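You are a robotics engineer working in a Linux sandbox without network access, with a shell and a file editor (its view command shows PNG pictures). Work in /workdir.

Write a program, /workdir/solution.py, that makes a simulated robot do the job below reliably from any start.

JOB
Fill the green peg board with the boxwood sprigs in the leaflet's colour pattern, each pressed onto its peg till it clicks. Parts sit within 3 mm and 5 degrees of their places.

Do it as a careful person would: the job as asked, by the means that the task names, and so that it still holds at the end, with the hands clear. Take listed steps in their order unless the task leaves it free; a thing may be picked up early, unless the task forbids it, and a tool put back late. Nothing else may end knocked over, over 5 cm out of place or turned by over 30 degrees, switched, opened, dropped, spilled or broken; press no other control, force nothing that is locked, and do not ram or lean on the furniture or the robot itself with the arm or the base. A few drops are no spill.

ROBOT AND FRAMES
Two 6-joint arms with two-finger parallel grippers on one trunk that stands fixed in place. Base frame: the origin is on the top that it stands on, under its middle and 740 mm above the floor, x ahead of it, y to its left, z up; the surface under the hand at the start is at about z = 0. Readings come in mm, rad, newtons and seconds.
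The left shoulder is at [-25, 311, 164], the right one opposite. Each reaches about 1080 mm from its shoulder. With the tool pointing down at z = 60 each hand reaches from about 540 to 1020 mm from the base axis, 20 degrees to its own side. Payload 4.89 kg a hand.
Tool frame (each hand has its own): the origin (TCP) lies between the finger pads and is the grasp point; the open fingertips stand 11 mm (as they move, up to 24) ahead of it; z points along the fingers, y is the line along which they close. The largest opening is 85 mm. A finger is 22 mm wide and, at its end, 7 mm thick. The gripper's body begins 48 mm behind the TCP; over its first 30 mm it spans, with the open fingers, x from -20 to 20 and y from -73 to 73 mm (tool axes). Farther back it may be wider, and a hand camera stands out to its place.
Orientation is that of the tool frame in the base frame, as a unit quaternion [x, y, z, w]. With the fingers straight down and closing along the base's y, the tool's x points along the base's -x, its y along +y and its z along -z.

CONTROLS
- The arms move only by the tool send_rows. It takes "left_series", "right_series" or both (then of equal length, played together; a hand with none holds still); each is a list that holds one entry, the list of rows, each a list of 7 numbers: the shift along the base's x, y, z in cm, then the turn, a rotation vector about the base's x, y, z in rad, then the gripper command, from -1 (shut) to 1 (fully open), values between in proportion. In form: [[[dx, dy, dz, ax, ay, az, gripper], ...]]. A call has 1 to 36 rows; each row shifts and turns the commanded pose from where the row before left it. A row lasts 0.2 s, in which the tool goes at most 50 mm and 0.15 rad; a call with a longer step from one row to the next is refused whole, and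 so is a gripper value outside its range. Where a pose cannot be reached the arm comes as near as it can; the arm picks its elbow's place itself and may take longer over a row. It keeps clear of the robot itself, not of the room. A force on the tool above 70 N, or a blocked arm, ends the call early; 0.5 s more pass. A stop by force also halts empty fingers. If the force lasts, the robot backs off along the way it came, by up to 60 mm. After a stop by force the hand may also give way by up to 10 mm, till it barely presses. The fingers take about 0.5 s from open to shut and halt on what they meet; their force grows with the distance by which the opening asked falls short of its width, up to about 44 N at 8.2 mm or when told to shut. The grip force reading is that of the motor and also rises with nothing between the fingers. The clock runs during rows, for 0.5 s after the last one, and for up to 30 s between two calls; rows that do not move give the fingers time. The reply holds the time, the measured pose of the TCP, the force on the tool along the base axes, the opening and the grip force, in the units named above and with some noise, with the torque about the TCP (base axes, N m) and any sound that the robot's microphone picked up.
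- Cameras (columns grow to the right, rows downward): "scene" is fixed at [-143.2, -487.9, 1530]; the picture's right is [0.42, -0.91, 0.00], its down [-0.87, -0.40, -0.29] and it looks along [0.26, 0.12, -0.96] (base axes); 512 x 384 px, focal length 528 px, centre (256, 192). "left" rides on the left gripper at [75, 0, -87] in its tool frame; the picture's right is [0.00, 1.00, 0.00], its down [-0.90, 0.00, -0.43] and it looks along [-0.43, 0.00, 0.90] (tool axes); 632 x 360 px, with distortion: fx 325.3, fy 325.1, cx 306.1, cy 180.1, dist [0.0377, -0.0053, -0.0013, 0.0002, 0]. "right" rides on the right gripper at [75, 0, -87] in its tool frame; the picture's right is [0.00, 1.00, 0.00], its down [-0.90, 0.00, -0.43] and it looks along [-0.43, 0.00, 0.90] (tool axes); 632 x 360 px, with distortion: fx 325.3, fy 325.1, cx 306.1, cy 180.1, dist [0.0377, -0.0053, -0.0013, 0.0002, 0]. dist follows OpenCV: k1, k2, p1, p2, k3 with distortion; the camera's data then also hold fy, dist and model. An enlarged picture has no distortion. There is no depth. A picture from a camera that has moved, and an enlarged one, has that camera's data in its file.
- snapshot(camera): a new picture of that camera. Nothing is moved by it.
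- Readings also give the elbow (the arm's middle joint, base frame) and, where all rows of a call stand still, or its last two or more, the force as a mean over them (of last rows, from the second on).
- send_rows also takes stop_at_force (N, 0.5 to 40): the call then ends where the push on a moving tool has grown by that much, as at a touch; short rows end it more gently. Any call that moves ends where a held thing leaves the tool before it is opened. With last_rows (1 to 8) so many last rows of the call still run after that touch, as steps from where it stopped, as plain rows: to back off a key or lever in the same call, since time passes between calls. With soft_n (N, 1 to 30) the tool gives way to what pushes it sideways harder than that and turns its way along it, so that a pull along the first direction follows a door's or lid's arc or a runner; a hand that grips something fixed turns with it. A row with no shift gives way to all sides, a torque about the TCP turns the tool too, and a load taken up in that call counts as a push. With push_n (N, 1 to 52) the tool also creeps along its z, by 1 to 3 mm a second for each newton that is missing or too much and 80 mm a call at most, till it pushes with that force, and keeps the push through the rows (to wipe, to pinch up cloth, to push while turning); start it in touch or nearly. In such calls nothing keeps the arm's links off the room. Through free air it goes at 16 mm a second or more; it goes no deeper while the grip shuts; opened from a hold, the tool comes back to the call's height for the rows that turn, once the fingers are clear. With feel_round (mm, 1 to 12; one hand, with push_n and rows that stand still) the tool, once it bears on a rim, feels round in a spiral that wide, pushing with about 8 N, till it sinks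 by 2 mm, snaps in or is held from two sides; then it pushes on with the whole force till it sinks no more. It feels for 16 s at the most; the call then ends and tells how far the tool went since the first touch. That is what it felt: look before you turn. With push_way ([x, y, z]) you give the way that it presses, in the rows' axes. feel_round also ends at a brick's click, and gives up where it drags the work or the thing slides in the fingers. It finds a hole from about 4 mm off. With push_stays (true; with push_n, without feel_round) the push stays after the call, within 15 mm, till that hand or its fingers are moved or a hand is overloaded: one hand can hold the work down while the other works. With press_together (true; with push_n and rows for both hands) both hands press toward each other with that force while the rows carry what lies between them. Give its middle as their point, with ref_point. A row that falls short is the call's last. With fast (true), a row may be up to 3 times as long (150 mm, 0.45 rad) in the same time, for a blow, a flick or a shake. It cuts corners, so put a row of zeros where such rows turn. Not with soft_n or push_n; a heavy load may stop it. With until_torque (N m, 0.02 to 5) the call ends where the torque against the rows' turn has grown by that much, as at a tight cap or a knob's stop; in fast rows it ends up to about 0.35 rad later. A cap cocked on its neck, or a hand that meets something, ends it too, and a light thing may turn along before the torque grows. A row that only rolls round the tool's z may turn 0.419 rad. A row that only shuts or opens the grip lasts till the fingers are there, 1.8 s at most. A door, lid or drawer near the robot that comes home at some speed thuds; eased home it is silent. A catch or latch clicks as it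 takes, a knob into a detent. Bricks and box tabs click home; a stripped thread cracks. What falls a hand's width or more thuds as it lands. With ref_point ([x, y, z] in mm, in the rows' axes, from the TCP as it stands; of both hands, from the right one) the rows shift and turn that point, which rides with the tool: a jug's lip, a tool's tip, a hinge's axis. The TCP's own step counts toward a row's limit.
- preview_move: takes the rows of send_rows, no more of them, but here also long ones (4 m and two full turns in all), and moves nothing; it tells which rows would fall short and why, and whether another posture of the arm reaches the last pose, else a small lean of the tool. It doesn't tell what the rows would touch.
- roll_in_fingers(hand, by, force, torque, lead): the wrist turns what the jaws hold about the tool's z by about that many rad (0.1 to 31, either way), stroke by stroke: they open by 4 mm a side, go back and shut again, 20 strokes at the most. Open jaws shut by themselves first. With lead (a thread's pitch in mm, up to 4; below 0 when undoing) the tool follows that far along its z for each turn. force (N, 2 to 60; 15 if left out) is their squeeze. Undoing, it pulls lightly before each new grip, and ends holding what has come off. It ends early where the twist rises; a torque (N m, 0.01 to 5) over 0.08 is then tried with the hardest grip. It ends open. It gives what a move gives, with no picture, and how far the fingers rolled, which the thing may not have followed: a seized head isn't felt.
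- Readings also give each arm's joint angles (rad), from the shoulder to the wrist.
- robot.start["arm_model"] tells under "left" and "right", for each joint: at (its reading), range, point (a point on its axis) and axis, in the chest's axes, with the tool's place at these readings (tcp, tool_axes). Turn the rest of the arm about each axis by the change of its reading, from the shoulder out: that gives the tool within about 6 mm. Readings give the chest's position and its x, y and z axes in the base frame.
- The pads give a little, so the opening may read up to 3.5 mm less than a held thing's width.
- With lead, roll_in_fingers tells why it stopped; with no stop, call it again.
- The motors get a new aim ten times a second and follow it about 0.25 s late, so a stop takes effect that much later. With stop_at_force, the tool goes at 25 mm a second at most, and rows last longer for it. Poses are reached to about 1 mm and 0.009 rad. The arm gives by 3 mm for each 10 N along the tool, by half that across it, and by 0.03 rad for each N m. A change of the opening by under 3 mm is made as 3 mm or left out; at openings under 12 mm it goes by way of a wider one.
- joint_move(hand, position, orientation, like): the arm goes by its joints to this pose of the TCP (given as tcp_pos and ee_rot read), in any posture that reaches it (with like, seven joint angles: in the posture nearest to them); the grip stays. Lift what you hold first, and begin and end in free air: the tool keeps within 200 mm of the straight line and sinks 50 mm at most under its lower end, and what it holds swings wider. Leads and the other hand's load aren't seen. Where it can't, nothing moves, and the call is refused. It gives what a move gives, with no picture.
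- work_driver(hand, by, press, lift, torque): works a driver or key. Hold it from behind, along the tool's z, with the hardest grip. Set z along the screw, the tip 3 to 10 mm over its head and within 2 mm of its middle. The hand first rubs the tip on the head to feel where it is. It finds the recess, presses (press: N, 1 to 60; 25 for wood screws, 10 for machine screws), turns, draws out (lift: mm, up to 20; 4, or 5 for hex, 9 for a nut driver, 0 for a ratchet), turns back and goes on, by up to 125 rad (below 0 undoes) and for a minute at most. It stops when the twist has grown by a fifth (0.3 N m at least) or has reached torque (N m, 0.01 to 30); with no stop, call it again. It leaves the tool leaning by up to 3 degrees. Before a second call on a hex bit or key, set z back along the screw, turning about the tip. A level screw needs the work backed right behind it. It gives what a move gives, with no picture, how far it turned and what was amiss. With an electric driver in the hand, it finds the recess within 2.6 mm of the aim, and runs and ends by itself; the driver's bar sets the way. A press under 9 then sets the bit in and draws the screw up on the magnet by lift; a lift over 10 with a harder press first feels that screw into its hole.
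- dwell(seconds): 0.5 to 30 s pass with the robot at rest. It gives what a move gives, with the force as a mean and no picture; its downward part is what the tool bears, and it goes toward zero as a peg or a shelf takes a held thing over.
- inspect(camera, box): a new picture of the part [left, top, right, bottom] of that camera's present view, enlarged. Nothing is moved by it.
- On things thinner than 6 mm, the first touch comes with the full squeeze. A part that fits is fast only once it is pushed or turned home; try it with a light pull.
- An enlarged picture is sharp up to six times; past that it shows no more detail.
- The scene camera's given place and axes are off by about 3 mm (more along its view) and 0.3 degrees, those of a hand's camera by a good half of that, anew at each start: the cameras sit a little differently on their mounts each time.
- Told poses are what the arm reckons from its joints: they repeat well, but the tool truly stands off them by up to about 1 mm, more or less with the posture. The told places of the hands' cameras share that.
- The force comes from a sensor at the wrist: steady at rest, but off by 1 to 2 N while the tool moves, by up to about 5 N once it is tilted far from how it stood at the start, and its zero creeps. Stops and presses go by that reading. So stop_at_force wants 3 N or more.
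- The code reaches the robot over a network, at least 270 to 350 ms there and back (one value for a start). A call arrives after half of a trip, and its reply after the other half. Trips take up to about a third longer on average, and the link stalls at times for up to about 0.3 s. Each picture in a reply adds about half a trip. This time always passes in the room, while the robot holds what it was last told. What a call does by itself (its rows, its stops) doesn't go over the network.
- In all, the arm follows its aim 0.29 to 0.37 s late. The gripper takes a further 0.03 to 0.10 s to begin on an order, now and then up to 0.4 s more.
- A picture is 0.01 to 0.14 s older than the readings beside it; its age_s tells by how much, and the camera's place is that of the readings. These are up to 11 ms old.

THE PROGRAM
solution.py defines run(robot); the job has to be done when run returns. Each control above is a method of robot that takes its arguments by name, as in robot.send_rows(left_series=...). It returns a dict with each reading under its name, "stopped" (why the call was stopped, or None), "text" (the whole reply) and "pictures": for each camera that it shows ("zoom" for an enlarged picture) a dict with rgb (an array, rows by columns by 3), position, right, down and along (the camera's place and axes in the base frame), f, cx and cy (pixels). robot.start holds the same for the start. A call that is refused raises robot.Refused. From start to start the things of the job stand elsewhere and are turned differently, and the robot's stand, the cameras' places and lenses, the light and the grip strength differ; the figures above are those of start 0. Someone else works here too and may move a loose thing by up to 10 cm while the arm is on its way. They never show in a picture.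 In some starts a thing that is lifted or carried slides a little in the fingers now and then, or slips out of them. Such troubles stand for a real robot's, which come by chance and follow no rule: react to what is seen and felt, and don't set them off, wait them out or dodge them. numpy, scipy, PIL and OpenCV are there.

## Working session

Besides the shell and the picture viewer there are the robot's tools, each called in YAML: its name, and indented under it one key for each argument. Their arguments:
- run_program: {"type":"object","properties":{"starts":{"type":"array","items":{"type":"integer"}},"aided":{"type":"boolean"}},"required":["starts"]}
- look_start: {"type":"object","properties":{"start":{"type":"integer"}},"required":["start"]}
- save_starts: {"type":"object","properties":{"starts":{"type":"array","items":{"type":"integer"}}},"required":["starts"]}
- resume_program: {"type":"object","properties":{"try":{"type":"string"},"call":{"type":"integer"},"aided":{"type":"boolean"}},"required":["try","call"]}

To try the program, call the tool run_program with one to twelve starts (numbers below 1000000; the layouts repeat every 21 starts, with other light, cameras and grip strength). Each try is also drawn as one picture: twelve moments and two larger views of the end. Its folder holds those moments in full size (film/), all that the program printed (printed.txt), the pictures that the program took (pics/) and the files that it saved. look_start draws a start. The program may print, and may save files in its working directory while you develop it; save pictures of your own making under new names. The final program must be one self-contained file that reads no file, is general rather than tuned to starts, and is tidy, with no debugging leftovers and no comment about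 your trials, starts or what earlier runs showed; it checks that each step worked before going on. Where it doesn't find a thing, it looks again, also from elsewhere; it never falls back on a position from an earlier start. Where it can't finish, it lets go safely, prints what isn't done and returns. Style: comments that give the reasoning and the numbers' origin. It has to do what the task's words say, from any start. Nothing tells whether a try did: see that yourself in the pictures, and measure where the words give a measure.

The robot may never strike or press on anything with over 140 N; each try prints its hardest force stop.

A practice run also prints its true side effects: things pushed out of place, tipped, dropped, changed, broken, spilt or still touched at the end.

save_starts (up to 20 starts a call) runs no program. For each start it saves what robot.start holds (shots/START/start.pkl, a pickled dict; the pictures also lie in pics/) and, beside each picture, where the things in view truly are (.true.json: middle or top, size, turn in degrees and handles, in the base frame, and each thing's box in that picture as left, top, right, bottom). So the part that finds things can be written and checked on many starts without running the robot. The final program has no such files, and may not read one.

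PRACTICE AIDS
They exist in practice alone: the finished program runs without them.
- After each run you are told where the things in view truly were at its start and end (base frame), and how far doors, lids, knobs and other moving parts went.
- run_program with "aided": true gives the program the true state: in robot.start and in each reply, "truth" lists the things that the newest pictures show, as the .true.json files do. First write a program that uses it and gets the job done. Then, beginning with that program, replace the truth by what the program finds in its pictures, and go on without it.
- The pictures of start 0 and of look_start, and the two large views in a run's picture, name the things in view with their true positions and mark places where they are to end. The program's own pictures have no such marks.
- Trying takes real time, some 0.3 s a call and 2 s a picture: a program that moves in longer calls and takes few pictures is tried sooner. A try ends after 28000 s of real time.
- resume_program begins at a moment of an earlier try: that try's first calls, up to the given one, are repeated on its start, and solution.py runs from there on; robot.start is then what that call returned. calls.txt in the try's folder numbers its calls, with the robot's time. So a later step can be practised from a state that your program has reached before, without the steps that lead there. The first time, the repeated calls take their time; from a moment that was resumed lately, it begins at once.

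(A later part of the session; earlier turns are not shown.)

```bash
cd /workdir && sed -n 960,1400p solution.py
```

```text
    def pinch(self):
        """Shut the fingers; whether they have a sprig's top between them."""
        return 13 < self.arm.grip(0) < TOP_WIDTH - 2

    def back_off(self):
        """Let go, rise, and forget the hold."""
        self.foot = None
        if self.arm.opening == 0:
            self.arm.grip(LOOSE_OPENING if self.arm.width() < TOP_WIDTH + 3 else BODY_OPENING)
        self.arm.arrive([raised(self.arm.pose, max(self.arm.pose[2], HOVER))])

    def approach(self, choices, above=22):
        """The first choice of gripping poses that is in reach, and the path to a place above them."""
        for _, poses in zip(range(16), choices):
            path = self.route(raised(poses[0], poses[0][2] + above), then=poses + [raised(poses[-1], CARRY)])
            if path is not None:
                return path, poses
        return None

    def take(self, sprig, path, poses):
        """Grip a sprig by its top; each of the poses centres it along one line."""
        arm = self.arm
        arm.opening = APPROACH_OPENING
        if not (self.travel(path) and arm.move(poses[:1], step=5, stop_at_force=8)):
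            self.back_off()
            return False
        lines = []
        for pose in poses:
            if lines:
                arm.grip(LOOSE_OPENING)
            if not ((not lines or arm.move([pose])) and self.pinch()):
                self.back_off()
                return False
            # The top now lies in the plane midway between the pads.
            lines.append((heading(pose[3] + np.pi / 2), arm.where(foot_in_tool(pose[4], SHOULDER + 7))[:2]))
        if len(lines) == 1:
            lines.append((heading(pose[3]), sprig.place))
        axis = np.linalg.solve([normal for normal, _ in lines], [normal @ point for normal, point in lines])
        # Leaning pads draw the soft sprig's foot toward the camera's side, by 1.3 mm on average.
        axis -= 1.3 * np.sign(pose[4]) * heading(pose[3])
        tcp, turn = arm.measured()
        self.foot = turn.inv().apply(at_height(axis, pose[2]) - tcp) * (1, 0, 1)
        self.sprigs.remove(sprig)
        self.draw_from_base(axis)
        return True

    def draw_from_base(self, place):
        """Take a sprig that was gripped at the foot of the arm's base outward as it first rises."""
        pose, lack = self.arm.pose, BASE_ROOM - self.arm.radius(place)
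        if lack > 0:
            end = pose_at(pose[:2] + lack * heading(self.arm.bearing(place)), pose[2] + BOARD_TOP + 4, *pose[3:])
            self.arm.move([end], step=4, stop_at_force=8)

    def free_spots(self, near):
        """Places with room for the hand, between things that stand on the table, nearest first."""
        hull = cv2.convexHull(np.array(self.table, np.float32))
        spots = [spot for spot in grid_round(self.arm.base + (260, 80), 500, 20).reshape(-1, 2)
                 if 270 < self.arm.radius(spot) < 600 and spot[0] > 160 and self.board.distance(spot) > 55
                 and self.leaflet.distance(at_height(spot, 0)) > 90 and np.linalg.norm(spot) > 220
                 and cv2.pointPolygonTest(hull, tuple(map(float, spot)), True) > 0
                 and all(np.linalg.norm(spot - sprig.place) > 75 for sprig in self.sprigs)]
        return sorted(spots, key=lambda spot: np.linalg.norm(spot - near[:2]))

    def put_down(self, lean, next_lean=0.0):
        """Set the held sprig on the table where it can be gripped afresh with next_lean; gives
        the place, or None if it fell."""
        tried = []
        for spot in self.free_spots(self.arm.pose):
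            if len(tried) == 8 or not self.still_holds():
                break
            if any(np.linalg.norm(spot - other) < 60 for other in tried):
                continue
            z = tool_turn(0, lean).apply(foot_in_tool(lean) - self.foot)[2]
            pose = next(self.grips(spot, z, [lean]), None)
            # The sprig will be found a little off the spot, so there has to be room to spare.
            if pose is None or not self.has_room(spot, next_lean) or not self.has_room(spot + (10, 0), next_lean):
                continue
            tried.append(spot)
            if not self.travel(self.route(raised(pose, CARRY), then=[pose])):
                continue
            # A touch higher up than a slid sprig could explain means that something is in the way.
            self.arm.move([raised(pose, z - 3)], step=5, stop_at_force=6)
            if self.still_holds() and self.arm.pose[2] < z + 14:
                place = self.arm.where(self.foot)[:2]
                self.back_off()
                return place
            self.arm.arrive([raised(pose, CARRY)])
        if self.still_holds():
            raise GiveUp("there is no free place to put a sprig down")
        return None

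    def put_aside(self, sprig, next_lean):
        """Stand a sprig that is held by its top on the table again; False if it fell."""
        sprig.place = self.put_down(self.arm.pose[4], next_lean)
        if sprig.place is not None:
            self.sprigs.append(sprig)
        return sprig.place is not None

    def look_closely(self, sprig):
        """Measure a sprig anew just before gripping it, since someone may have moved it."""
        yaw = (0, 60, -60, 90)[sprig.failures % 4]      # past whatever misled the last look
        view = self.view_of(at_height(sprig.place, OUTLINE_HEIGHT), yaw=yaw)
        if view is None:
            return False
        if sprig not in self.note_sprigs(view, sprig.place, 130, 1.0):
            self.sprigs.remove(sprig)
            self.blanks.append(sprig.place)
            return False
        return True

    def usable(self, colour):
        return [sprig for sprig in self.sprigs if sprig.colour == colour and sprig.failures < 4]

    def choose(self, colour, lean):
        """The next sprig. If none is known, look over the table again, then for fallen ones."""
        for poses in SURVEYS:
            if not self.usable(colour):
                self.note_survey(self.survey(poses))
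        for place in [self.board.place] + self.blanks[-3:]:
            if not self.usable(colour):
                self.gather(place)
        # One that can be gripped as needed saves setting it down in between.
        return min(self.usable(colour), default=None,
                   key=lambda sprig: (sprig.failures, not self.has_room(sprig.place, lean), -sprig.score))

    def fetch(self, sprig, colour, lean):
        """Take a sprig, centred; one in a tight corner is first moved to where there is room."""
        for _ in range(2):
            if not (self.look_closely(sprig) and sprig.colour == colour):
                break
            plan = (self.approach(self.crossed_grips(sprig.place, 0, lean))
                    or self.approach([pose] for pose in self.grips(sprig.place, 0, self.any_leans(sprig.place))))
            if not (plan and self.take(sprig, *plan)):
                # It may have been moved just now, or lie tipped over.
                self.sprigs.remove(sprig)
                again = self.stand_up(at_height(sprig.place, SPRIG_HEIGHT / 2))
                if again:
                    again.failures = sprig.failures + 1
                else:
                    self.blanks.append(sprig.place)
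                return False
            if len(plan[1]) == 2:
                return True
            if not self.put_aside(sprig, lean):
                return False
        sprig.failures += 1
        return False

    # ---- Fallen sprigs

    def strays_round(self, point, views, half, step):
        strays = find_strays(views, self.board, self.leaflet, self.standing(), point, half, step)
        return [stray for stray in strays if self.arm.radius(stray.middle) > 100]       # not the arm's base

    def righting_lean(self, stray, yaw, lean):
        """The lean that turns a stray most nearly upright once it is gripped like this. The camera
        limits it to 28 degrees one way, and the knuckles to 50 the other."""
        turn = np.arctan2(-stray.axis[:2] @ heading(yaw), stray.axis[2])
        return np.clip(lean + turn, -LEANS[2], max(LEANS[4], lean))

    def crowding(self, point, yaw):
        """By how much the open fingers round a point would cut into standing sprigs or the board."""
        fingers = point[:2] + np.outer((-1, 1), (BODY_OPENING / 2 + 5) * heading(yaw + np.pi / 2))
        feet = self.standing()
        tips = point[2] - (FINGERTIPS - PADS[2]) - feet[:, 2]
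        radii = np.interp(tips, (SHOULDER - 6, SHOULDER + 2, SPRIG_HEIGHT, SPRIG_HEIGHT + 6),
                          (SPRIG_RADIUS, TOP_WIDTH / 2, TOP_WIDTH / 2, -FINGER_HALF_WIDTH))
        cuts = radii + FINGER_HALF_WIDTH - np.linalg.norm(fingers[:, None] - feet[:, :2], axis=-1)
        edge = FINGER_HALF_WIDTH - self.board.distance(fingers).min() if point[2] < BOARD_TOP + 12 else 0
        return max(cuts.max(initial=0), min(edge, 6))

    def body_grips(self, stray, failed):
        """Clear poses that grip a stray round its middle: first those with room for the hand,
        and of these first those from which it can be turned best. Yaws that failed come last."""
        bearing = self.arm.bearing(stray.middle)
        yaws = range(-180, 150, 15) if self.arm.radius(stray.middle) > TURNING_ROOM else (-5, 10, 25)
        ranked = []
        for yaw, lean in product(bearing + np.radians(yaws), np.r_[LEANS, -LEANS[1:3]]):
            pose = np.r_[stray.middle - tool_turn(yaw, lean).apply(PADS - foot_in_tool(lean)), yaw, lean]
            # At the arm's base the pads can only get to the stray's outer side.
            short = max(1 - self.room_to_base(pose, lean), 0)
            pose[:2] += short * heading(bearing)
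            if short < SPRIG_RADIUS and self.is_clear(pose) and self.brushing(pose) < SPRIG_RADIUS:
                turn = tool_turn(yaw, self.righting_lean(stray, yaw, lean)) * tool_turn(yaw, lean).inv()
                tilt = np.arccos(np.clip(turn.apply(stray.axis)[2], -1, 1))
                trouble = self.crowding(stray.middle, yaw) + self.brushing(pose) + short
                ranked.append(((sum(abs(np.sin(yaw - other)) < 0.4 for other in failed), trouble // 4,
                                tilt + abs(lean) / 10 + abs(yaw - bearing) / 100), pose))
        ranked.sort(key=lambda entry: entry[0])
        return ([pose] for _, pose in ranked if self.is_clear_along(raised(pose, CARRY), [pose]))

    def lift(self, stray, path, pose, lean):
        """Pick up a stray that is to be put down with this lean."""
        arm = self.arm
        arm.opening = BODY_OPENING
        if self.travel(path):
            if not arm.move([pose], step=4, stop_at_force=5):
                arm.move([raised(arm.pose, arm.pose[2] + 5)])       # the fingers reach farther as they shut
            unloaded, gripped = arm.support(), arm.pose
            if arm.grip(0) > 13:
                tcp, turn = arm.measured()
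                middle = turn.inv().apply(stray.middle - tcp) * (1, 0, 1)
                arm.move([raised(gripped, gripped[2] + 6)], step=2)
                # A sprig weighs next to nothing: a pull means that the fingers hold the board too.
                if unloaded - arm.support() < 2:
                    self.foot = middle + tool_turn(0, lean).inv().apply([0, 0, -SPRIG_HEIGHT / 2])
                    self.draw_from_base(stray.middle)
                    return True
                arm.move([gripped], step=2)
        self.back_off()
        return False

    def stand_up(self, point):
        """See how the sprig at a point lies, and turn it till it stands on the table; gives it then.

        One that lies on its top takes two rounds, since the hand turns it by 78 degrees at most."""
        failed = []
        for _ in range(8):
            views = self.stereo_views(point, HOVER + max(point[2] - 40, 0))
            strays = [stray for stray in self.strays_round(point, views, 70, 0.8)
                      if np.linalg.norm((stray.middle - point)[:2]) < 50]
            if not strays:
                return None
            stray = min(strays, key=lambda stray: np.linalg.norm(stray.middle - point))
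            if self.board.distance(stray.middle[:2]) < 15:
                stray.axis = np.array([0.0, 0.0, 1.0])      # among pegs it may lie anyhow: move it first
            elif stray.axis[2] == 1:
                self.sprigs.append(Sprig(stray.middle[:2], colour_at(views[0], stray.middle), 1.0))
                return self.sprigs[-1]
            plan = self.approach(self.body_grips(stray, failed), above=45)
            if plan is None:
                return None
            path, (pose,) = plan
            lean = self.righting_lean(stray, *pose[3:])
            if self.lift(stray, path, pose, lean):
                place, failed = self.put_down(lean), []
                if place is None:
                    return None
                point = at_height(place, SPRIG_HEIGHT / 2)
            else:
                point, failed = stray.middle, failed + [pose[3]]
        return None

    def gather(self, place):
        """Stand up the sprigs round a place that are not on the lists; whether there were any."""
        point = at_height(place, SPRIG_HEIGHT / 2)
        views = self.stereo_views(point, HIGH - 60)
        # If the board has moved, the sprigs on it must not be taken for strays.
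        if self.board.distance(place) < 200 and self.fit_board(self.board, views, 6, calibrate=False) is None:
            self.find_board_again()
        stood_up = [self.stand_up(stray.middle) for stray in self.strays_round(point, views, 200, 2.0)]
        return any(stood_up)

    def recover(self):
        """Look for what slipped out of the fingers. A sprig may roll nearly 200 mm."""
        for _ in range(5):
            if self.falls:
                place = self.falls.pop()
                self.robot.dwell(seconds=2)
                for shift in [0] + [170 * heading(k * np.pi / 2) for k in range(4)]:
                    if self.gather(place + shift) or self.falls:
                        break

    # ---- Pressing on

    def stance(self, peg):
        """The yaw and the least lean with which the hand can work at a peg, with room to search."""
        return self.arm.bearing(peg) + np.radians(10), self.leans_for(peg)[0]

    def sight_peg(self, index, lean):
        """Where a peg is, seen past the held sprig from nearly the posture of the press.

        The arm's own error of up to 1 mm is then the same in the picture as in the press. Later
        looks are taken from higher up and from aside, so that the hand's shadow falls elsewhere."""
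        for attempt, (height, turn) in enumerate(((HOVER, 0), (HOVER + 40, 0), (HOVER, -0.25))):
            peg = self.board.pegs()[index]
            yaw = self.stance(peg)[0] + turn
            pose = sighting(at_height(peg, BOARD_TOP), height, yaw, min(lean, LEANS[2]), np.radians(10))
            view = self.view_from(pose)
            if not self.still_holds():
                return None
            place = view and find_peg(view, peg, 8)
            if place is not None:
                if np.linalg.norm(place - peg) > 2:
                    self.board = self.fit_board(self.board, [view], 10, calibrate=False) or self.board
                return place
            if attempt < 2:
                self.find_board_again()
        return None

    def feel_for_peg(self, place, yaw, lean):
        """Lower the sprig till its socket has taken the peg's tip; the pose there, or None."""
        arm = self.arm
        unloaded = arm.support()
        tip = PEG_TOP
        for offset in SEARCH:
            above = pose_at(place + offset, tip + 4, yaw, lean)
            if not (arm.move([raised(arm.pose, above[2]), above], step=3) and self.still_holds()):
                return None
            above[:2] += place + offset - arm.where(self.foot)[:2]
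            # Sent 4.5 mm down, a sprig that stands on the peg's tip bears 9 to 15 N, one that slides on next to none.
            if not (arm.move([above, raised(above, tip - 4.5)], step=1.5) and self.still_holds()):
                return None
            load = arm.support() - unloaded
            if load < 7 or "snap" in arm.sounds:
                return arm.pose
            # A sprig that has slid down in the fingers meets the tip sooner.
            tip = max(PEG_TOP, arm.pose[2] + load / STIFFNESS)
        return None

    def press_home(self, pose):
        """Press harder step by step till the click, then ease off."""
        arm = self.arm
        for depth in range(2, 24, 3):
            if "snap" in arm.sounds or arm.support() > PRESS_LIMIT:
                break
            if not arm.move([raised(pose, BOARD_TOP - depth)], step=2):
                break
        arm.move([raised(pose, arm.pose[2] + max(arm.support(), 0) / STIFFNESS)], step=3)

    def plant(self, index, lean):
        """Put the held sprig on a peg; whether it clicked."""
        place = self.sight_peg(index, lean)
        if place is None:
            return False
        yaw = self.stance(place)[0]
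        above = pose_at(place, PEG_TOP + 14, yaw, lean)
        self.arm.sounds = ""
        if not (self.travel(self.route(above, then=[raised(above, BOARD_TOP)])) and self.still_holds()):
            return False
        pose = self.feel_for_peg(place, yaw, lean)
        if pose is not None:
            self.press_home(pose)
        if "snap" not in self.arm.sounds:
            return False
        self.filled.add(index)
        self.back_off()
        return True

    def fill(self, index):
        """Get a sprig onto one peg. After a miss the sprig is set down and another is tried."""
        colour = self.pattern[index]
        for _ in range(12):
            lean = self.stance(self.board.pegs()[index])[1]
            sprig = self.choose(colour, lean)
            if sprig is None:
                return
            if self.fetch(sprig, colour, lean):
                if self.plant(index, lean):
                    return
                sprig.failures += 1
                if self.still_holds() and self.put_aside(sprig, lean):
                    self.gather(self.board.pegs()[index])       # something may lie in the way
            self.recover()

    def is_seated(self, index, views):
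        """Whether stereo pictures show a top at a peg, of the right colour and at the right height.

        A seated top reads 42 mm over the board; one that stood on the peg's tip would read 53."""
        if len(views) < 3:
            return False
        peg = self.board.pegs()[index]
        points, agreement = relief(views, peg, 20, 1.0)
        top = (np.linalg.norm(points[..., :2] - peg, axis=-1) < 8) & (agreement > 0.3)
        return (top.sum() > 20 and abs(np.median(points[top][:, 2]) - BOARD_TOP - 42) < 7
                and colour_at(views[0], at_height(peg, BOARD_TOP + SPRIG_HEIGHT / 2)) == self.pattern[index])

    def check_board(self):
        """Look over the planted sprigs, closely where in doubt, and strike off those that fail."""
        for last_look in (False, True):
            views = self.stereo_views(at_height(self.board.place, BOARD_TOP + SHOULDER), HIGH - 100)
            doubtful = [index for index in self.filled if not self.is_seated(index, views)]
            if len(doubtful) < len(self.filled) / 2 or last_look:
                break
            self.find_board_again()
        for index in doubtful:
            top = at_height(self.board.pegs()[index], PEG_TOP + SHOULDER)
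            if not self.is_seated(index, self.stereo_views(top, HOVER + 30)):
                self.filled.remove(index)

    # ---- The whole job

    def prepare(self):
        """Park the left arm, read the leaflet, and find the board and the sprigs."""
        left = Arm(self.robot, "left")
        # Turned this far to its own side, not even its shoulder stands over the work.
        parked = pose_at(left.base + (150, 520), HIGH, 0, 0)
        if not (left.arrive([raised(left.pose, HIGH), parked]) and self.arm.arrive([raised(self.arm.pose, HIGH)])):
            raise GiveUp("the hands could not be raised")
        middle = self.view_from(self.survey_pose(*SURVEYS[0][0]))
        if middle is None:
            raise GiveUp("the hand could not get over the table")
        self.gain = grey_gain(middle.picture)
        self.read_leaflet()
        views = [View(middle.picture, self.gain, self.mount)] + self.survey(SURVEYS[0][1:])
        if not self.set_up(views):
            views = self.survey(SURVEYS[1])
            if not self.set_up(views):
                raise GiveUp("the board and its pegs were not found")
        for view in views:
            view.set_mount(self.mount)
        self.note_survey(views)
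        self.make_room()

    def work(self):
        """Fill the pegs and check them; a second round mends what the check finds."""
        self.prepare()
        # The leaflet's steps go from the rarest colour to the commonest. Within a colour the near
        # pegs come last, since sprigs on them bar the way to the table beside the arm's base.
        order = sorted(range(len(PEGS)), key=lambda index: (
            self.pattern.count(self.pattern[index]), -self.arm.radius(self.board.pegs()[index])))
        for _ in range(2):
            for index in order:
                if index not in self.filled:
                    self.fill(index)
            self.check_board()
            if len(self.filled) == len(PEGS):
                return
            self.blanks.clear()
            for sprig in self.sprigs:
                sprig.failures = 0

    def finish(self):
        """Set down whatever is still held, and take the open hand away from the work."""
        if self.still_holds():
            self.arm.move([raised(self.arm.pose, -GRIP_HEIGHT)], step=5, stop_at_force=6)
        self.back_off()
        self.arm.opening = FULLY_OPEN
        self.travel(self.route(self.survey_pose(*SURVEYS[0][0])))


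def run(robot):
    job = Job(robot)
    try:
        job.work()
    except (GiveUp, robot.Refused) as reason:
        print(f"Stopped: {reason}.")
    job.finish()
    empty = [index + 1 for index in range(len(PEGS)) if index not in job.filled]
    if empty:
        print(f"Not done: no sprig is seated on pegs {empty}, counted row by row from the far left.")
```

run_program:
  starts: [2000,2001,2002,2003,2004,2005,2006,2007,2008,2009,2010,2011]
  aided: false

```text
start 2000: the program ran to its end; ended at 941 s after 511 calls; force stops 0; side effects: none; picture: runs/041_start2000/film.png
truly, at the start (base frame, mm): boxwood sprig middle [467.0, -572.0, 23.0], turned -174.0 degrees; boxwood sprig middle [434.0, -663.0, 23.0], turned -167.0 degrees; boxwood sprig middle [80.0, -306.0, 23.0], turned -87.0 degrees; boxwood sprig middle [350.0, -580.0, 23.0], turned 0.0 degrees; boxwood sprig middle [246.0, -688.0, 23.0], turned -23.0 degrees; boxwood sprig middle [383.0, -181.0, 23.0], turned -70.0 degrees; boxwood sprig middle [333.0, -671.0, 23.0], turned 74.0 degrees; boxwood sprig middle [290.0, -789.0, 23.0], turned 11.0 degrees; boxwood sprig middle [553.0, -627.0, 23.0], turned 134.0 degrees; boxwood sprig middle [566.0, -780.0, 23.0], turned -2.0 degrees; boxwood sprig middle [143.0, -669.0, 23.0], turned -155.0 degrees; boxwood sprig middle [93.0, -781.0, 23.0], turned 101.0 degrees; boxwood sprig middle [284.0, -51.0, 23.0], turned -26.0 degrees; boxwood sprig middle [387.0, -809.0, 23.0], turned -4.0 degrees; boxwood sprig middle [221.0, -596.0, 23.0], turned -178.0 degrees; boxwood sprig middle [186.0, -29.0, 23.0], turned -70.0 degrees
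truly, at the end (base frame, mm): boxwood sprig middle [203.0, -412.0, 39.0], turned -93.0 degrees; boxwood sprig middle [297.0, -299.0, 39.0], turned -108.0 degrees; boxwood sprig middle [202.0, -469.0, 39.0], turned 173.0 degrees; boxwood sprig middle [391.0, -357.0, 39.0], turned 39.0 degrees; boxwood sprig middle [343.0, -442.0, 39.0], turned 27.0 degrees; boxwood sprig middle [250.0, -384.0, 39.0], turned -97.0 degrees; boxwood sprig middle [297.0, -356.0, 39.0], turned 131.0 degrees; boxwood sprig middle [203.0, -355.0, 39.0], turned 94.0 degrees; boxwood sprig middle [250.0, -327.0, 39.0], turned -134.0 degrees; boxwood sprig middle [344.0, -328.0, 39.0], turned 52.0 degrees; boxwood sprig middle [296.0, -470.0, 39.0], turned -96.0 degrees; boxwood sprig middle [297.0, -413.0, 39.0], turned -172.0 degrees; boxwood sprig middle [344.0, -385.0, 39.0], turned -78.0 degrees; boxwood sprig middle [249.0, -441.0, 39.0], turned 38.0 degrees; boxwood sprig middle [391.0, -414.0, 39.0], turned -131.0 degrees; boxwood sprig middle [391.0, -300.0, 39.0], turned -122.0 degrees

start 2001: the program ran to its end; ended at 821 s after 458 calls; force stops 0; side effects: none; picture: runs/041_start2001/film.png
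truly, at the start (base frame, mm): boxwood sprig middle [470.0, -628.0, 23.0], turned 43.0 degrees; boxwood sprig middle [430.0, -788.0, 23.0], turned 161.0 degrees; boxwood sprig middle [452.0, -239.0, 23.0], turned -124.0 degrees; boxwood sprig middle [344.0, -630.0, 23.0], turned 23.0 degrees; boxwood sprig middle [257.0, -710.0, 23.0], turned -110.0 degrees; boxwood sprig middle [363.0, -262.0, 23.0], turned 118.0 degrees; boxwood sprig middle [592.0, -720.0, 23.0], turned -31.0 degrees; boxwood sprig middle [481.0, -708.0, 23.0], turned -79.0 degrees; boxwood sprig middle [48.0, -758.0, 23.0], turned 117.0 degrees; boxwood sprig middle [614.0, -803.0, 23.0], turned 91.0 degrees; boxwood sprig middle [377.0, -714.0, 23.0], turned 173.0 degrees; boxwood sprig middle [255.0, -821.0, 23.0], turned -43.0 degrees; boxwood sprig middle [127.0, -15.0, 23.0], turned -135.0 degrees; boxwood sprig middle [634.0, -636.0, 23.0], turned -87.0 degrees; boxwood sprig middle [237.0, -619.0, 23.0], turned 155.0 degrees; boxwood sprig middle [356.0, -95.0, 23.0], turned 16.0 degrees
truly, at the end (base frame, mm): boxwood sprig middle [328.0, -360.0, 39.0], turned 77.0 degrees; boxwood sprig middle [234.0, -417.0, 39.0], turned -151.0 degrees; boxwood sprig middle [234.0, -474.0, 39.0], turned -169.0 degrees; boxwood sprig middle [422.0, -532.0, 39.0], turned 46.0 degrees; boxwood sprig middle [328.0, -474.0, 39.0], turned -72.0 degrees; boxwood sprig middle [281.0, -446.0, 39.0], turned 84.0 degrees; boxwood sprig middle [375.0, -503.0, 39.0], turned -22.0 degrees; boxwood sprig middle [422.0, -475.0, 39.0], turned -52.0 degrees; boxwood sprig middle [328.0, -417.0, 39.0], turned -151.0 degrees; boxwood sprig middle [375.0, -389.0, 39.0], turned 128.0 degrees; boxwood sprig middle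 [328.0, -531.0, 39.0], turned -167.0 degrees; boxwood sprig middle [281.0, -503.0, 39.0], turned -1.0 degrees; boxwood sprig middle [375.0, -446.0, 39.0], turned 140.0 degrees; boxwood sprig middle [281.0, -389.0, 39.0], turned -126.0 degrees; boxwood sprig middle [234.0, -531.0, 39.0], turned 175.0 degrees; boxwood sprig middle [422.0, -418.0, 39.0], turned -26.0 degrees

start 2002: the program ran to its end; ended at 919 s after 507 calls; force stops 0; side effects: none; picture: runs/041_start2002/film.png
truly, at the start (base frame, mm): boxwood sprig middle [504.0, -430.0, 23.0], turned -177.0 degrees; boxwood sprig middle [425.0, -591.0, 23.0], turned 162.0 degrees; boxwood sprig middle [344.0, -430.0, 23.0], turned 23.0 degrees; boxwood sprig middle [434.0, -424.0, 23.0], turned -4.0 degrees; boxwood sprig middle [310.0, -15.0, 23.0], turned -152.0 degrees; boxwood sprig middle [456.0, -510.0, 23.0], turned -167.0 degrees; boxwood sprig middle [638.0, -440.0, 23.0], turned -5.0 degrees; boxwood sprig middle [344.0, -593.0, 23.0], turned -30.0 degrees; boxwood sprig middle [658.0, -548.0, 23.0], turned -35.0 degrees; boxwood sprig middle [244.0, -550.0, 23.0], turned 132.0 degrees; boxwood sprig middle [590.0, 127.0, 23.0], turned 138.0 degrees; boxwood sprig middle [561.0, -563.0, 23.0], turned 129.0 degrees; boxwood sprig middle [153.0, 20.0, 23.0], turned 20.0 degrees; boxwood sprig middle [421.0, 57.0, 23.0], turned 12.0 degrees; boxwood sprig middle [405.0, -57.0, 23.0], turned 171.0 degrees; boxwood leaflet middle [599.0, -170.0, 133.0], turned -90.0 degrees
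truly, at the end (base frame, mm): boxwood sprig middle [414.0, -223.0, 39.0], turned -144.0 degrees; boxwood sprig middle [225.0, -168.0, 39.0], turned -115.0 degrees; boxwood sprig middle [414.0, -280.0, 39.0], turned 172.0 degrees; boxwood sprig middle [413.0, -166.0, 39.0], turned 61.0 degrees; boxwood sprig middle [320.0, -224.0, 39.0], turned 36.0 degrees; boxwood sprig middle [367.0, -252.0, 39.0], turned -180.0 degrees; boxwood sprig middle [368.0, -309.0, 39.0], turned -134.0 degrees; boxwood sprig middle [226.0, -282.0, 39.0], turned -10.0 degrees; boxwood sprig middle [367.0, -195.0, 39.0], turned 38.0 degrees; boxwood sprig middle [274.0, -310.0, 39.0], turned 6.0 degrees; boxwood sprig middle [226.0, -225.0, 39.0], turned -144.0 degrees; boxwood sprig middle [320.0, -281.0, 39.0], turned -108.0 degrees; boxwood sprig middle [273.0, -253.0, 39.0], turned 131.0 degrees; boxwood sprig middle [273.0, -196.0, 39.0], turned -166.0 degrees; boxwood sprig middle [227.0, -339.0, 39.0], turned -168.0 degrees; boxwood sprig middle [415.0, -337.0, 39.0], turned -46.0 degrees

start 2003: the program ran to its end; ended at 1063 s after 638 calls; force stops 0; side effects: none; picture: runs/041_start2003/film.png
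truly, at the start (base frame, mm): boxwood sprig middle [562.0, -588.0, 23.0], turned 137.0 degrees; boxwood sprig middle [435.0, -779.0, 23.0], turned -63.0 degrees; boxwood sprig middle [380.0, -63.0, 23.0], turned 23.0 degrees; boxwood sprig middle [339.0, -629.0, 23.0], turned 24.0 degrees; boxwood sprig middle [172.0, -687.0, 23.0], turned -90.0 degrees; boxwood sprig middle [352.0, -220.0, 23.0], turned -152.0 degrees; boxwood sprig middle [426.0, -635.0, 23.0], turned -41.0 degrees; boxwood sprig middle [176.0, -609.0, 23.0], turned -1.0 degrees; boxwood sprig middle [267.0, -761.0, 23.0], turned -9.0 degrees; boxwood sprig middle [561.0, -685.0, 23.0], turned 54.0 degrees; boxwood sprig middle [346.0, -720.0, 23.0], turned 152.0 degrees; boxwood sprig middle [259.0, -842.0, 23.0], turned 124.0 degrees; boxwood sprig middle [229.0, -255.0, 23.0], turned -27.0 degrees; boxwood sprig middle [544.0, -835.0, 23.0], turned -3.0 degrees; boxwood sprig middle [61.0, -754.0, 23.0], turned -166.0 degrees; boxwood sprig middle [452.0, -237.0, 23.0], turned -79.0 degrees
truly, at the end (base frame, mm): boxwood sprig middle [406.0, -417.0, 39.0], turned 156.0 degrees; boxwood sprig middle [312.0, -361.0, 39.0], turned -7.0 degrees; boxwood sprig middle [406.0, -360.0, 39.0], turned -16.0 degrees; boxwood sprig middle [407.0, -531.0, 39.0], turned 43.0 degrees; boxwood sprig middle [312.0, -418.0, 39.0], turned -23.0 degrees; boxwood sprig middle [360.0, -446.0, 39.0], turned 170.0 degrees; boxwood sprig middle [265.0, -390.0, 39.0], turned 6.0 degrees; boxwood sprig middle [218.0, -418.0, 39.0], turned 59.0 degrees; boxwood sprig middle [313.0, -475.0, 39.0], turned -154.0 degrees; boxwood sprig middle [359.0, -389.0, 39.0], turned 88.0 degrees; boxwood sprig middle [219.0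, -532.0, 39.0], turned 164.0 degrees; boxwood sprig middle [266.0, -504.0, 39.0], turned 169.0 degrees; boxwood sprig middle [266.0, -447.0, 39.0], turned -73.0 degrees; boxwood sprig middle [360.0, -503.0, 39.0], turned 29.0 degrees; boxwood sprig middle [219.0, -475.0, 39.0], turned -94.0 degrees; boxwood sprig middle [313.0, -532.0, 39.0], turned -124.0 degrees

start 2004: the program ran to its end; ended at 1156 s after 698 calls; force stops 0; side effects: none; picture: runs/041_start2004/film.png
truly, at the start (base frame, mm): boxwood sprig middle [410.0, -633.0, 23.0], turned -150.0 degrees; boxwood sprig middle [667.0, -682.0, 23.0], turned 104.0 degrees; boxwood sprig middle [279.0, -98.0, 23.0], turned 152.0 degrees; boxwood sprig middle [259.0, -658.0, 23.0], turned -179.0 degrees; boxwood sprig middle [401.0, -817.0, 23.0], turned -163.0 degrees; boxwood sprig middle [385.0, 6.0, 23.0], turned -43.0 degrees; boxwood sprig middle [594.0, -693.0, 23.0], turned 175.0 degrees; boxwood sprig middle [523.0, -704.0, 23.0], turned -172.0 degrees; boxwood sprig middle [164.0, -719.0, 23.0], turned -3.0 degrees; boxwood sprig middle [414.0, -718.0, 23.0], turned 156.0 degrees; boxwood sprig middle [308.0, -820.0, 23.0], turned 133.0 degrees; boxwood sprig middle [75.0, -174.0, 23.0], turned 41.0 degrees; boxwood sprig middle [539.0, -817.0, 23.0], turned -159.0 degrees; boxwood sprig middle [58.0, -738.0, 23.0], turned 55.0 degrees; boxwood sprig middle [192.0, -266.0, 23.0], turned 30.0 degrees; boxwood sprig middle [297.0, -214.0, 23.0], turned 31.0 degrees
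truly, at the end (base frame, mm): boxwood sprig middle [425.0, -424.0, 39.0], turned -119.0 degrees; boxwood sprig middle [237.0, -423.0, 39.0], turned 171.0 degrees; boxwood sprig middle [425.0, -538.0, 39.0], turned 73.0 degrees; boxwood sprig middle [425.0, -481.0, 39.0], turned -139.0 degrees; boxwood sprig middle [378.0, -509.0, 39.0], turned -129.0 degrees; boxwood sprig middle [378.0, -452.0, 39.0], turned -100.0 degrees; boxwood sprig middle [331.0, -424.0, 39.0], turned -159.0 degrees; boxwood sprig middle [237.0, -480.0, 39.0], turned -58.0 degrees; boxwood sprig middle [284.0, -509.0, 39.0], turned -157.0 degrees; boxwood sprig middle [331.0, -481.0, 39.0], turned 57.0 degrees; boxwood sprig middle [331.0, -367.0, 39.0], turned -155.0 degrees; boxwood sprig middle [378.0, -395.0, 39.0], turned -164.0 degrees; boxwood sprig middle [284.0, -452.0, 39.0], turned -51.0 degrees; boxwood sprig middle [284.0, -395.0, 39.0], turned -113.0 degrees; boxwood sprig middle [237.0, -537.0, 39.0], turned 111.0 degrees; boxwood sprig middle [237.0, -366.0, 39.0], turned -5.0 degrees

start 2005: the program ran to its end; ended at 859 s after 473 calls; force stops 0; side effects: none; picture: runs/041_start2005/film.png
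truly, at the start (base frame, mm): boxwood sprig middle [665.0, -674.0, 23.0], turned -101.0 degrees; boxwood sprig middle [454.0, -779.0, 23.0], turned -172.0 degrees; boxwood sprig middle [390.0, -111.0, 23.0], turned 78.0 degrees; boxwood sprig middle [199.0, -722.0, 23.0], turned 11.0 degrees; boxwood sprig middle [251.0, 78.0, 23.0], turned -124.0 degrees; boxwood sprig middle [453.0, -694.0, 23.0], turned 143.0 degrees; boxwood sprig middle [360.0, -688.0, 23.0], turned -6.0 degrees; boxwood sprig middle [305.0, -799.0, 23.0], turned 163.0 degrees; boxwood sprig middle [574.0, -703.0, 23.0], turned -77.0 degrees; boxwood sprig middle [158.0, -640.0, 23.0], turned 1.0 degrees; boxwood sprig middle [340.0, -609.0, 23.0], turned 85.0 degrees; boxwood sprig middle [331.0, 44.0, 23.0], turned -89.0 degrees; boxwood sprig middle [526.0, -814.0, 23.0], turned 0.0 degrees; boxwood sprig middle [237.0, -638.0, 23.0], turned 97.0 degrees; boxwood sprig middle [354.0, -240.0, 23.0], turned -11.0 degrees; boxwood sprig middle [460.0, -264.0, 23.0], turned 41.0 degrees
truly, at the end (base frame, mm): boxwood sprig middle [223.0, -465.0, 39.0], turned -79.0 degrees; boxwood sprig middle [411.0, -463.0, 39.0], turned -138.0 degrees; boxwood sprig middle [410.0, -406.0, 39.0], turned 36.0 degrees; boxwood sprig middle [222.0, -408.0, 39.0], turned 61.0 degrees; boxwood sprig middle [317.0, -464.0, 39.0], turned 68.0 degrees; boxwood sprig middle [363.0, -435.0, 39.0], turned 163.0 degrees; boxwood sprig middle [269.0, -379.0, 39.0], turned -171.0 degrees; boxwood sprig middle [221.0, -351.0, 39.0], turned 58.0 degrees; boxwood sprig middle [316.0, -407.0, 39.0], turned -135.0 degrees; boxwood sprig middle [364.0, -492.0, 39.0], turned -64.0 degrees; boxwood sprig middle [223.0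, -522.0, 39.0], turned 36.0 degrees; boxwood sprig middle [363.0, -378.0, 39.0], turned 125.0 degrees; boxwood sprig middle [269.0, -436.0, 39.0], turned -153.0 degrees; boxwood sprig middle [270.0, -493.0, 39.0], turned 22.0 degrees; boxwood sprig middle [411.0, -520.0, 39.0], turned 135.0 degrees; boxwood sprig middle [409.0, -349.0, 39.0], turned -31.0 degrees

start 2006: the program ran to its end; ended at 883 s after 517 calls; force stops 0; side effects: none; picture: runs/041_start2006/film.png
truly, at the start (base frame, mm): boxwood sprig middle [634.0, -639.0, 23.0], turned -107.0 degrees; boxwood sprig middle [428.0, -827.0, 23.0], turned 135.0 degrees; boxwood sprig middle [263.0, -157.0, 23.0], turned 2.0 degrees; boxwood sprig middle [344.0, -641.0, 23.0], turned 22.0 degrees; boxwood sprig middle [260.0, -704.0, 23.0], turned -108.0 degrees; boxwood sprig middle [242.0, -244.0, 23.0], turned 5.0 degrees; boxwood sprig middle [442.0, -627.0, 23.0], turned -63.0 degrees; boxwood sprig middle [387.0, -741.0, 23.0], turned -72.0 degrees; boxwood sprig middle [599.0, -782.0, 23.0], turned -161.0 degrees; boxwood sprig middle [525.0, -665.0, 23.0], turned 78.0 degrees; boxwood sprig middle [95.0, -756.0, 23.0], turned 101.0 degrees; boxwood sprig middle [101.0, -670.0, 23.0], turned 100.0 degrees; boxwood sprig middle [438.0, -61.0, 23.0], turned 73.0 degrees; boxwood sprig middle [244.0, -781.0, 23.0], turned 94.0 degrees; boxwood sprig middle [92.0, -557.0, 23.0], turned 133.0 degrees; boxwood sprig middle [347.0, 15.0, 23.0], turned 41.0 degrees
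truly, at the end (base frame, mm): boxwood sprig middle [229.0, -466.0, 39.0], turned -161.0 degrees; boxwood sprig middle [229.0, -352.0, 39.0], turned -152.0 degrees; boxwood sprig middle [417.0, -466.0, 39.0], turned -64.0 degrees; boxwood sprig middle [417.0, -409.0, 39.0], turned 59.0 degrees; boxwood sprig middle [323.0, -466.0, 39.0], turned -65.0 degrees; boxwood sprig middle [370.0, -437.0, 39.0], turned -43.0 degrees; boxwood sprig middle [276.0, -380.0, 39.0], turned -25.0 degrees; boxwood sprig middle [229.0, -523.0, 39.0], turned -59.0 degrees; boxwood sprig middle [370.0, -380.0, 39.0], turned -121.0 degrees; boxwood sprig middle [370.0, -494.0, 39.0], turned 92.0 degrees; boxwood sprig middle [323.0, -352.0, 39.0], turned -158.0 degrees; boxwood sprig middle [276.0, -494.0, 39.0], turned 161.0 degrees; boxwood sprig middle [276.0, -437.0, 39.0], turned 23.0 degrees; boxwood sprig middle [323.0, -409.0, 39.0], turned 158.0 degrees; boxwood sprig middle [229.0, -409.0, 39.0], turned -139.0 degrees; boxwood sprig middle [417.0, -523.0, 39.0], turned -32.0 degrees

start 2007: the program ran to its end; ended at 887 s after 495 calls; force stops 0; side effects: none; picture: runs/041_start2007/film.png
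truly, at the start (base frame, mm): boxwood sprig middle [537.0, -644.0, 23.0], turned 122.0 degrees; boxwood sprig middle [426.0, -806.0, 23.0], turned -8.0 degrees; boxwood sprig middle [134.0, -60.0, 23.0], turned 101.0 degrees; boxwood sprig middle [340.0, -627.0, 23.0], turned 18.0 degrees; boxwood sprig middle [338.0, -817.0, 23.0], turned 119.0 degrees; boxwood sprig middle [441.0, -626.0, 23.0], turned -57.0 degrees; boxwood sprig middle [404.0, -726.0, 23.0], turned -59.0 degrees; boxwood sprig middle [130.0, -733.0, 23.0], turned 6.0 degrees; boxwood sprig middle [665.0, -816.0, 23.0], turned -104.0 degrees; boxwood sprig middle [321.0, -735.0, 23.0], turned -73.0 degrees; boxwood sprig middle [234.0, -782.0, 23.0], turned -166.0 degrees; boxwood sprig middle [227.0, 34.0, 23.0], turned 111.0 degrees; boxwood sprig middle [509.0, -837.0, 23.0], turned 108.0 degrees; boxwood sprig middle [107.0, -558.0, 23.0], turned 164.0 degrees; boxwood sprig middle [592.0, -7.0, 23.0], turned 18.0 degrees; boxwood leaflet middle [602.0, -357.0, 133.0], turned -85.0 degrees
truly, at the end (base frame, mm): boxwood sprig middle [222.0, -527.0, 39.0], turned 114.0 degrees; boxwood sprig middle [410.0, -413.0, 39.0], turned 40.0 degrees; boxwood sprig middle [410.0, -356.0, 39.0], turned 32.0 degrees; boxwood sprig middle [222.0, -413.0, 39.0], turned 68.0 degrees; boxwood sprig middle [269.0, -498.0, 39.0], turned 154.0 degrees; boxwood sprig middle [269.0, -441.0, 39.0], turned 11.0 degrees; boxwood sprig middle [316.0, -470.0, 39.0], turned -39.0 degrees; boxwood sprig middle [316.0, -527.0, 39.0], turned -40.0 degrees; boxwood sprig middle [363.0, -498.0, 39.0], turned 68.0 degrees; boxwood sprig middle [269.0, -384.0, 39.0], turned -60.0 degrees; boxwood sprig middle [316.0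, -356.0, 39.0], turned -10.0 degrees; boxwood sprig middle [316.0, -413.0, 39.0], turned -97.0 degrees; boxwood sprig middle [363.0, -441.0, 39.0], turned 39.0 degrees; boxwood sprig middle [363.0, -384.0, 39.0], turned 159.0 degrees; boxwood sprig middle [222.0, -470.0, 39.0], turned -142.0 degrees; boxwood sprig middle [410.0, -527.0, 39.0], turned -40.0 degrees

start 2008: the program ran to its end; ended at 887 s after 478 calls; force stops 0; side effects: none; picture: runs/041_start2008/film.png
truly, at the start (base frame, mm): boxwood sprig middle [417.0, -624.0, 23.0], turned -173.0 degrees; boxwood sprig middle [441.0, -792.0, 23.0], turned -9.0 degrees; boxwood sprig middle [115.0, -2.0, 23.0], turned 103.0 degrees; boxwood sprig middle [109.0, -677.0, 23.0], turned -121.0 degrees; boxwood sprig middle [186.0, -643.0, 23.0], turned -96.0 degrees; boxwood sprig middle [475.0, 15.0, 23.0], turned -168.0 degrees; boxwood sprig middle [545.0, -711.0, 23.0], turned 90.0 degrees; boxwood sprig middle [80.0, -765.0, 23.0], turned 36.0 degrees; boxwood sprig middle [364.0, -826.0, 23.0], turned -25.0 degrees; boxwood sprig middle [457.0, -714.0, 23.0], turned -56.0 degrees; boxwood sprig middle [360.0, -714.0, 23.0], turned 141.0 degrees; boxwood sprig middle [235.0, -727.0, 23.0], turned -122.0 degrees; boxwood sprig middle [655.0, -692.0, 23.0], turned -58.0 degrees; boxwood sprig middle [270.0, -625.0, 23.0], turned 102.0 degrees; boxwood sprig middle [262.0, -160.0, 23.0], turned -9.0 degrees; boxwood sprig middle [407.0, -250.0, 23.0], turned -72.0 degrees
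truly, at the end (base frame, mm): boxwood sprig middle [410.0, -418.0, 39.0], turned -142.0 degrees; boxwood sprig middle [221.0, -531.0, 39.0], turned 2.0 degrees; boxwood sprig middle [410.0, -361.0, 39.0], turned 29.0 degrees; boxwood sprig middle [222.0, -360.0, 39.0], turned -24.0 degrees; boxwood sprig middle [315.0, -474.0, 39.0], turned -47.0 degrees; boxwood sprig middle [363.0, -446.0, 39.0], turned 140.0 degrees; boxwood sprig middle [362.0, -503.0, 39.0], turned 103.0 degrees; boxwood sprig middle [409.0, -475.0, 39.0], turned 109.0 degrees; boxwood sprig middle [363.0, -389.0, 39.0], turned 34.0 degrees; boxwood sprig middle [268.0, -502.0, 39.0], turned -46.0 degrees; boxwood sprig middle [221.0, -474.0, 39.0], turned 171.0 degrees; boxwood sprig middle [316.0, -417.0, 39.0], turned -61.0 degrees; boxwood sprig middle [269.0, -445.0, 39.0], turned 21.0 degrees; boxwood sprig middle [269.0, -388.0, 39.0], turned -18.0 degrees; boxwood sprig middle [315.0, -531.0, 39.0], turned 128.0 degrees; boxwood sprig middle [409.0, -532.0, 39.0], turned -80.0 degrees

start 2009: the program ran to its end; ended at 856 s after 481 calls; force stops 0; side effects: none; picture: runs/041_start2009/film.png
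truly, at the start (base frame, mm): boxwood sprig middle [316.0, -825.0, 23.0], turned -71.0 degrees; boxwood sprig middle [499.0, -769.0, 23.0], turned 102.0 degrees; boxwood sprig middle [432.0, 5.0, 23.0], turned -39.0 degrees; boxwood sprig middle [381.0, -630.0, 23.0], turned 22.0 degrees; boxwood sprig middle [264.0, -742.0, 23.0], turned -121.0 degrees; boxwood sprig middle [274.0, -58.0, 23.0], turned 41.0 degrees; boxwood sprig middle [501.0, -631.0, 23.0], turned 134.0 degrees; boxwood sprig middle [598.0, -689.0, 23.0], turned 114.0 degrees; boxwood sprig middle [373.0, -707.0, 23.0], turned 88.0 degrees; boxwood sprig middle [415.0, -789.0, 23.0], turned -98.0 degrees; boxwood sprig middle [176.0, -810.0, 23.0], turned 90.0 degrees; boxwood sprig middle [132.0, -693.0, 23.0], turned -134.0 degrees; boxwood sprig middle [397.0, -256.0, 23.0], turned -37.0 degrees; boxwood sprig middle [610.0, -784.0, 23.0], turned -116.0 degrees; boxwood sprig middle [134.0, -555.0, 23.0], turned 129.0 degrees; boxwood sprig middle [156.0, -233.0, 23.0], turned -31.0 degrees
truly, at the end (base frame, mm): boxwood sprig middle [225.0, -536.0, 39.0], turned -42.0 degrees; boxwood sprig middle [413.0, -423.0, 39.0], turned 136.0 degrees; boxwood sprig middle [413.0, -537.0, 39.0], turned -114.0 degrees; boxwood sprig middle [225.0, -365.0, 39.0], turned 74.0 degrees; boxwood sprig middle [272.0, -394.0, 39.0], turned -54.0 degrees; boxwood sprig middle [366.0, -451.0, 39.0], turned -23.0 degrees; boxwood sprig middle [272.0, -508.0, 39.0], turned 133.0 degrees; boxwood sprig middle [319.0, -537.0, 39.0], turned 115.0 degrees; boxwood sprig middle [366.0, -508.0, 39.0], turned 120.0 degrees; boxwood sprig middle [319.0, -423.0, 39.0], turned -52.0 degrees; boxwood sprig middle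 [319.0, -366.0, 39.0], turned 175.0 degrees; boxwood sprig middle [319.0, -480.0, 39.0], turned -74.0 degrees; boxwood sprig middle [272.0, -451.0, 39.0], turned -69.0 degrees; boxwood sprig middle [366.0, -394.0, 39.0], turned -74.0 degrees; boxwood sprig middle [225.0, -422.0, 39.0], turned -170.0 degrees; boxwood sprig middle [225.0, -479.0, 39.0], turned -117.0 degrees

start 2010: the program ran to its end; ended at 908 s after 492 calls; force stops 0; side effects: none; picture: runs/041_start2010/film.png
truly, at the start (base frame, mm): boxwood sprig middle [432.0, -629.0, 23.0], turned -78.0 degrees; boxwood sprig middle [614.0, -701.0, 23.0], turned 107.0 degrees; boxwood sprig middle [404.0, -12.0, 23.0], turned 180.0 degrees; boxwood sprig middle [344.0, -630.0, 23.0], turned 23.0 degrees; boxwood sprig middle [264.0, -693.0, 23.0], turned -106.0 degrees; boxwood sprig middle [263.0, -612.0, 23.0], turned -90.0 degrees; boxwood sprig middle [424.0, -710.0, 23.0], turned -52.0 degrees; boxwood sprig middle [367.0, -802.0, 23.0], turned 86.0 degrees; boxwood sprig middle [517.0, -730.0, 23.0], turned 49.0 degrees; boxwood sprig middle [344.0, -710.0, 23.0], turned 144.0 degrees; boxwood sprig middle [139.0, -834.0, 23.0], turned -129.0 degrees; boxwood sprig middle [351.0, -241.0, 23.0], turned -84.0 degrees; boxwood sprig middle [565.0, -812.0, 23.0], turned -102.0 degrees; boxwood sprig middle [100.0, -690.0, 23.0], turned 157.0 degrees; boxwood sprig middle [131.0, 91.0, 23.0], turned 59.0 degrees; boxwood sprig middle [432.0, -234.0, 23.0], turned -94.0 degrees
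truly, at the end (base frame, mm): boxwood sprig middle [219.0, -531.0, 39.0], turned -78.0 degrees; boxwood sprig middle [408.0, -361.0, 39.0], turned 94.0 degrees; boxwood sprig middle [313.0, -531.0, 39.0], turned 107.0 degrees; boxwood sprig middle [407.0, -475.0, 39.0], turned 55.0 degrees; boxwood sprig middle [313.0, -474.0, 39.0], turned -66.0 degrees; boxwood sprig middle [267.0, -445.0, 39.0], turned -32.0 degrees; boxwood sprig middle [361.0, -389.0, 39.0], turned -38.0 degrees; boxwood sprig middle [407.0, -532.0, 39.0], turned -25.0 degrees; boxwood sprig middle [266.0, -502.0, 39.0], turned 115.0 degrees; boxwood sprig middle [314.0, -417.0, 39.0], turned 82.0 degrees; boxwood sprig middle [220.0, -417.0, 39.0], turned -169.0 degrees; boxwood sprig middle [267.0, -388.0, 39.0], turned -53.0 degrees; boxwood sprig middle [361.0, -446.0, 39.0], turned -121.0 degrees; boxwood sprig middle [360.0, -503.0, 39.0], turned -77.0 degrees; boxwood sprig middle [219.0, -474.0, 39.0], turned -134.0 degrees; boxwood sprig middle [408.0, -418.0, 39.0], turned -26.0 degrees

start 2011: the program ran to its end; ended at 910 s after 523 calls; force stops 0; side effects: none; picture: runs/041_start2011/film.png
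truly, at the start (base frame, mm): boxwood sprig middle [504.0, -630.0, 23.0], turned -177.0 degrees; boxwood sprig middle [505.0, -799.0, 23.0], turned -175.0 degrees; boxwood sprig middle [418.0, -187.0, 23.0], turned 44.0 degrees; boxwood sprig middle [597.0, -801.0, 23.0], turned 152.0 degrees; boxwood sprig middle [148.0, -289.0, 23.0], turned -6.0 degrees; boxwood sprig middle [427.0, -821.0, 23.0], turned 123.0 degrees; boxwood sprig middle [433.0, -621.0, 23.0], turned -101.0 degrees; boxwood sprig middle [264.0, -752.0, 23.0], turned -24.0 degrees; boxwood sprig middle [637.0, -673.0, 23.0], turned -33.0 degrees; boxwood sprig middle [374.0, -714.0, 23.0], turned 168.0 degrees; boxwood sprig middle [168.0, -755.0, 23.0], turned 63.0 degrees; boxwood sprig middle [114.0, -57.0, 23.0], turned 125.0 degrees; boxwood sprig middle [484.0, -713.0, 23.0], turned -150.0 degrees; boxwood sprig middle [354.0, -629.0, 23.0], turned 65.0 degrees; boxwood sprig middle [219.0, -172.0, 23.0], turned -39.0 degrees; boxwood sprig middle [453.0, -51.0, 23.0], turned -78.0 degrees
truly, at the end (base frame, mm): boxwood sprig middle [325.0, -523.0, 39.0], turned -174.0 degrees; boxwood sprig middle [232.0, -466.0, 39.0], turned -151.0 degrees; boxwood sprig middle [420.0, -353.0, 39.0], turned 20.0 degrees; boxwood sprig middle [232.0, -409.0, 39.0], turned -1.0 degrees; boxwood sprig middle [279.0, -381.0, 39.0], turned -162.0 degrees; boxwood sprig middle [279.0, -438.0, 39.0], turned -69.0 degrees; boxwood sprig middle [373.0, -381.0, 39.0], turned 176.0 degrees; boxwood sprig middle [231.0, -523.0, 39.0], turned -105.0 degrees; boxwood sprig middle [326.0, -466.0, 39.0], turned 23.0 degrees; boxwood sprig middle [372.0, -495.0, 39.0], turned -26.0 degrees; boxwood sprig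 middle [420.0, -467.0, 39.0], turned -157.0 degrees; boxwood sprig middle [326.0, -409.0, 39.0], turned 135.0 degrees; boxwood sprig middle [373.0, -438.0, 39.0], turned 39.0 degrees; boxwood sprig middle [278.0, -495.0, 39.0], turned -136.0 degrees; boxwood sprig middle [326.0, -352.0, 39.0], turned 114.0 degrees; boxwood sprig middle [420.0, -410.0, 39.0], turned -96.0 degrees
```

```bash
cd /workdir && for d in runs/041_*; do echo "$d printed=$(wc -c < $d/printed.txt) left_tool=$(grep -c -i 'left the tool' $d/calls.txt) dwell=$(grep -c -i 'dwell' $d/calls.txt)"; done; head -c 1500 runs/041_start2003/calls.txt; ls runs/041_start2003 runs/041_start2003/film; cat runs/041_*/printed.txt | head
```

```text
runs/041_start2000 printed=0 left_tool=0 dwell=0
runs/041_start2001 printed=0 left_tool=0 dwell=0
runs/041_start2002 printed=0 left_tool=0 dwell=0
runs/041_start2003 printed=0 left_tool=0 dwell=1
runs/041_start2004 printed=0 left_tool=0 dwell=3
runs/041_start2005 printed=0 left_tool=0 dwell=0
runs/041_start2006 printed=0 left_tool=0 dwell=0
runs/041_start2007 printed=0 left_tool=0 dwell=0
runs/041_start2008 printed=0 left_tool=0 dwell=0
runs/041_start2009 printed=0 left_tool=0 dwell=0
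runs/041_start2010 printed=0 left_tool=0 dwell=0
runs/041_start2011 printed=0 left_tool=0 dwell=0
1 7.2 s send_rows
2 8.9 s send_rows
3 9.3 s preview_move
4 11.2 s send_rows
5 11.6 s snapshot
6 12.1 s preview_move
7 14.7 s send_rows
8 15.0 s snapshot
9 15.6 s preview_move
10 15.9 s preview_move
11 16.3 s preview_move
12 19.4 s send_rows
13 19.8 s snapshot
14 20.3 s preview_move
15 23.8 s send_rows
16 24.1 s snapshot
17 24.7 s preview_move
18 31.8 s send_rows
19 32.2 s snapshot
20 32.7 s preview_move
21 35.1 s send_rows
22 35.4 s snapshot
23 35.9 s preview_move
24 37.7 s send_rows
25 38.1 s snapshot
26 38.6 s preview_move
27 41.1 s send_rows
28 41.5 s snapshot
29 42.7 s preview_move
30 48.2 s send_rows
31 48.6 s snapshot
32 49.1 s preview_move
33 51.7 s send_rows
34 52.0 s snapshot
35 52.5 s preview_move
36 55.5 s send_rows
37 55.8 s snapshot
38 56.4 s preview_move
39 59.1 s send_rows
40 59.4 s snapshot
41 60.0 s preview_move
42 63.1 s send_rows
43 63.4 s snapshot
44 67.5 s preview_move
45 70.2 s send_rows
46 70.6 s snapshot
47 71.1 s preview_move
48 75.1 s send_rows
49 77.2 s send_rows
50 78.8 s send_rows
51 80.3 s send_rows
52 84.1 s send_rows
53 85.6 s send_rows
54 86.1 s preview_move
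55 89.8 s send_rows
56 90.2 s snapshot
57 90.7 s preview_move
58 92.8 s send_rows
59 95.2 s send_rows
60 97.9 s send_rows
61 100.1 s send_rows
62 101.6 s send_rows
63 103.2 s send_rows
64 104.7 s send_rows
65 106.3 s send_rows
66 106.7 s preview_move
67 109.0 s send_rows
68 109.3 s snapshot
69 109.9 s preview_move
70 113.9 s send_rows
71 116.0 s send_rows
72 117.7 s send_rows
73 119.2 s seruns/041_start2003:
calls.txt
film
film.png
pics
printed.txt
solution.py

runs/041_start2003/film:
00_0s.png
01_48s.png
02_90s.png
03_130s.png
04_183s.png
05_262s.png
06_365s.png
07_506s.png
08_696s.png
09_814s.png
10_958s.png
11_1063s.png
```

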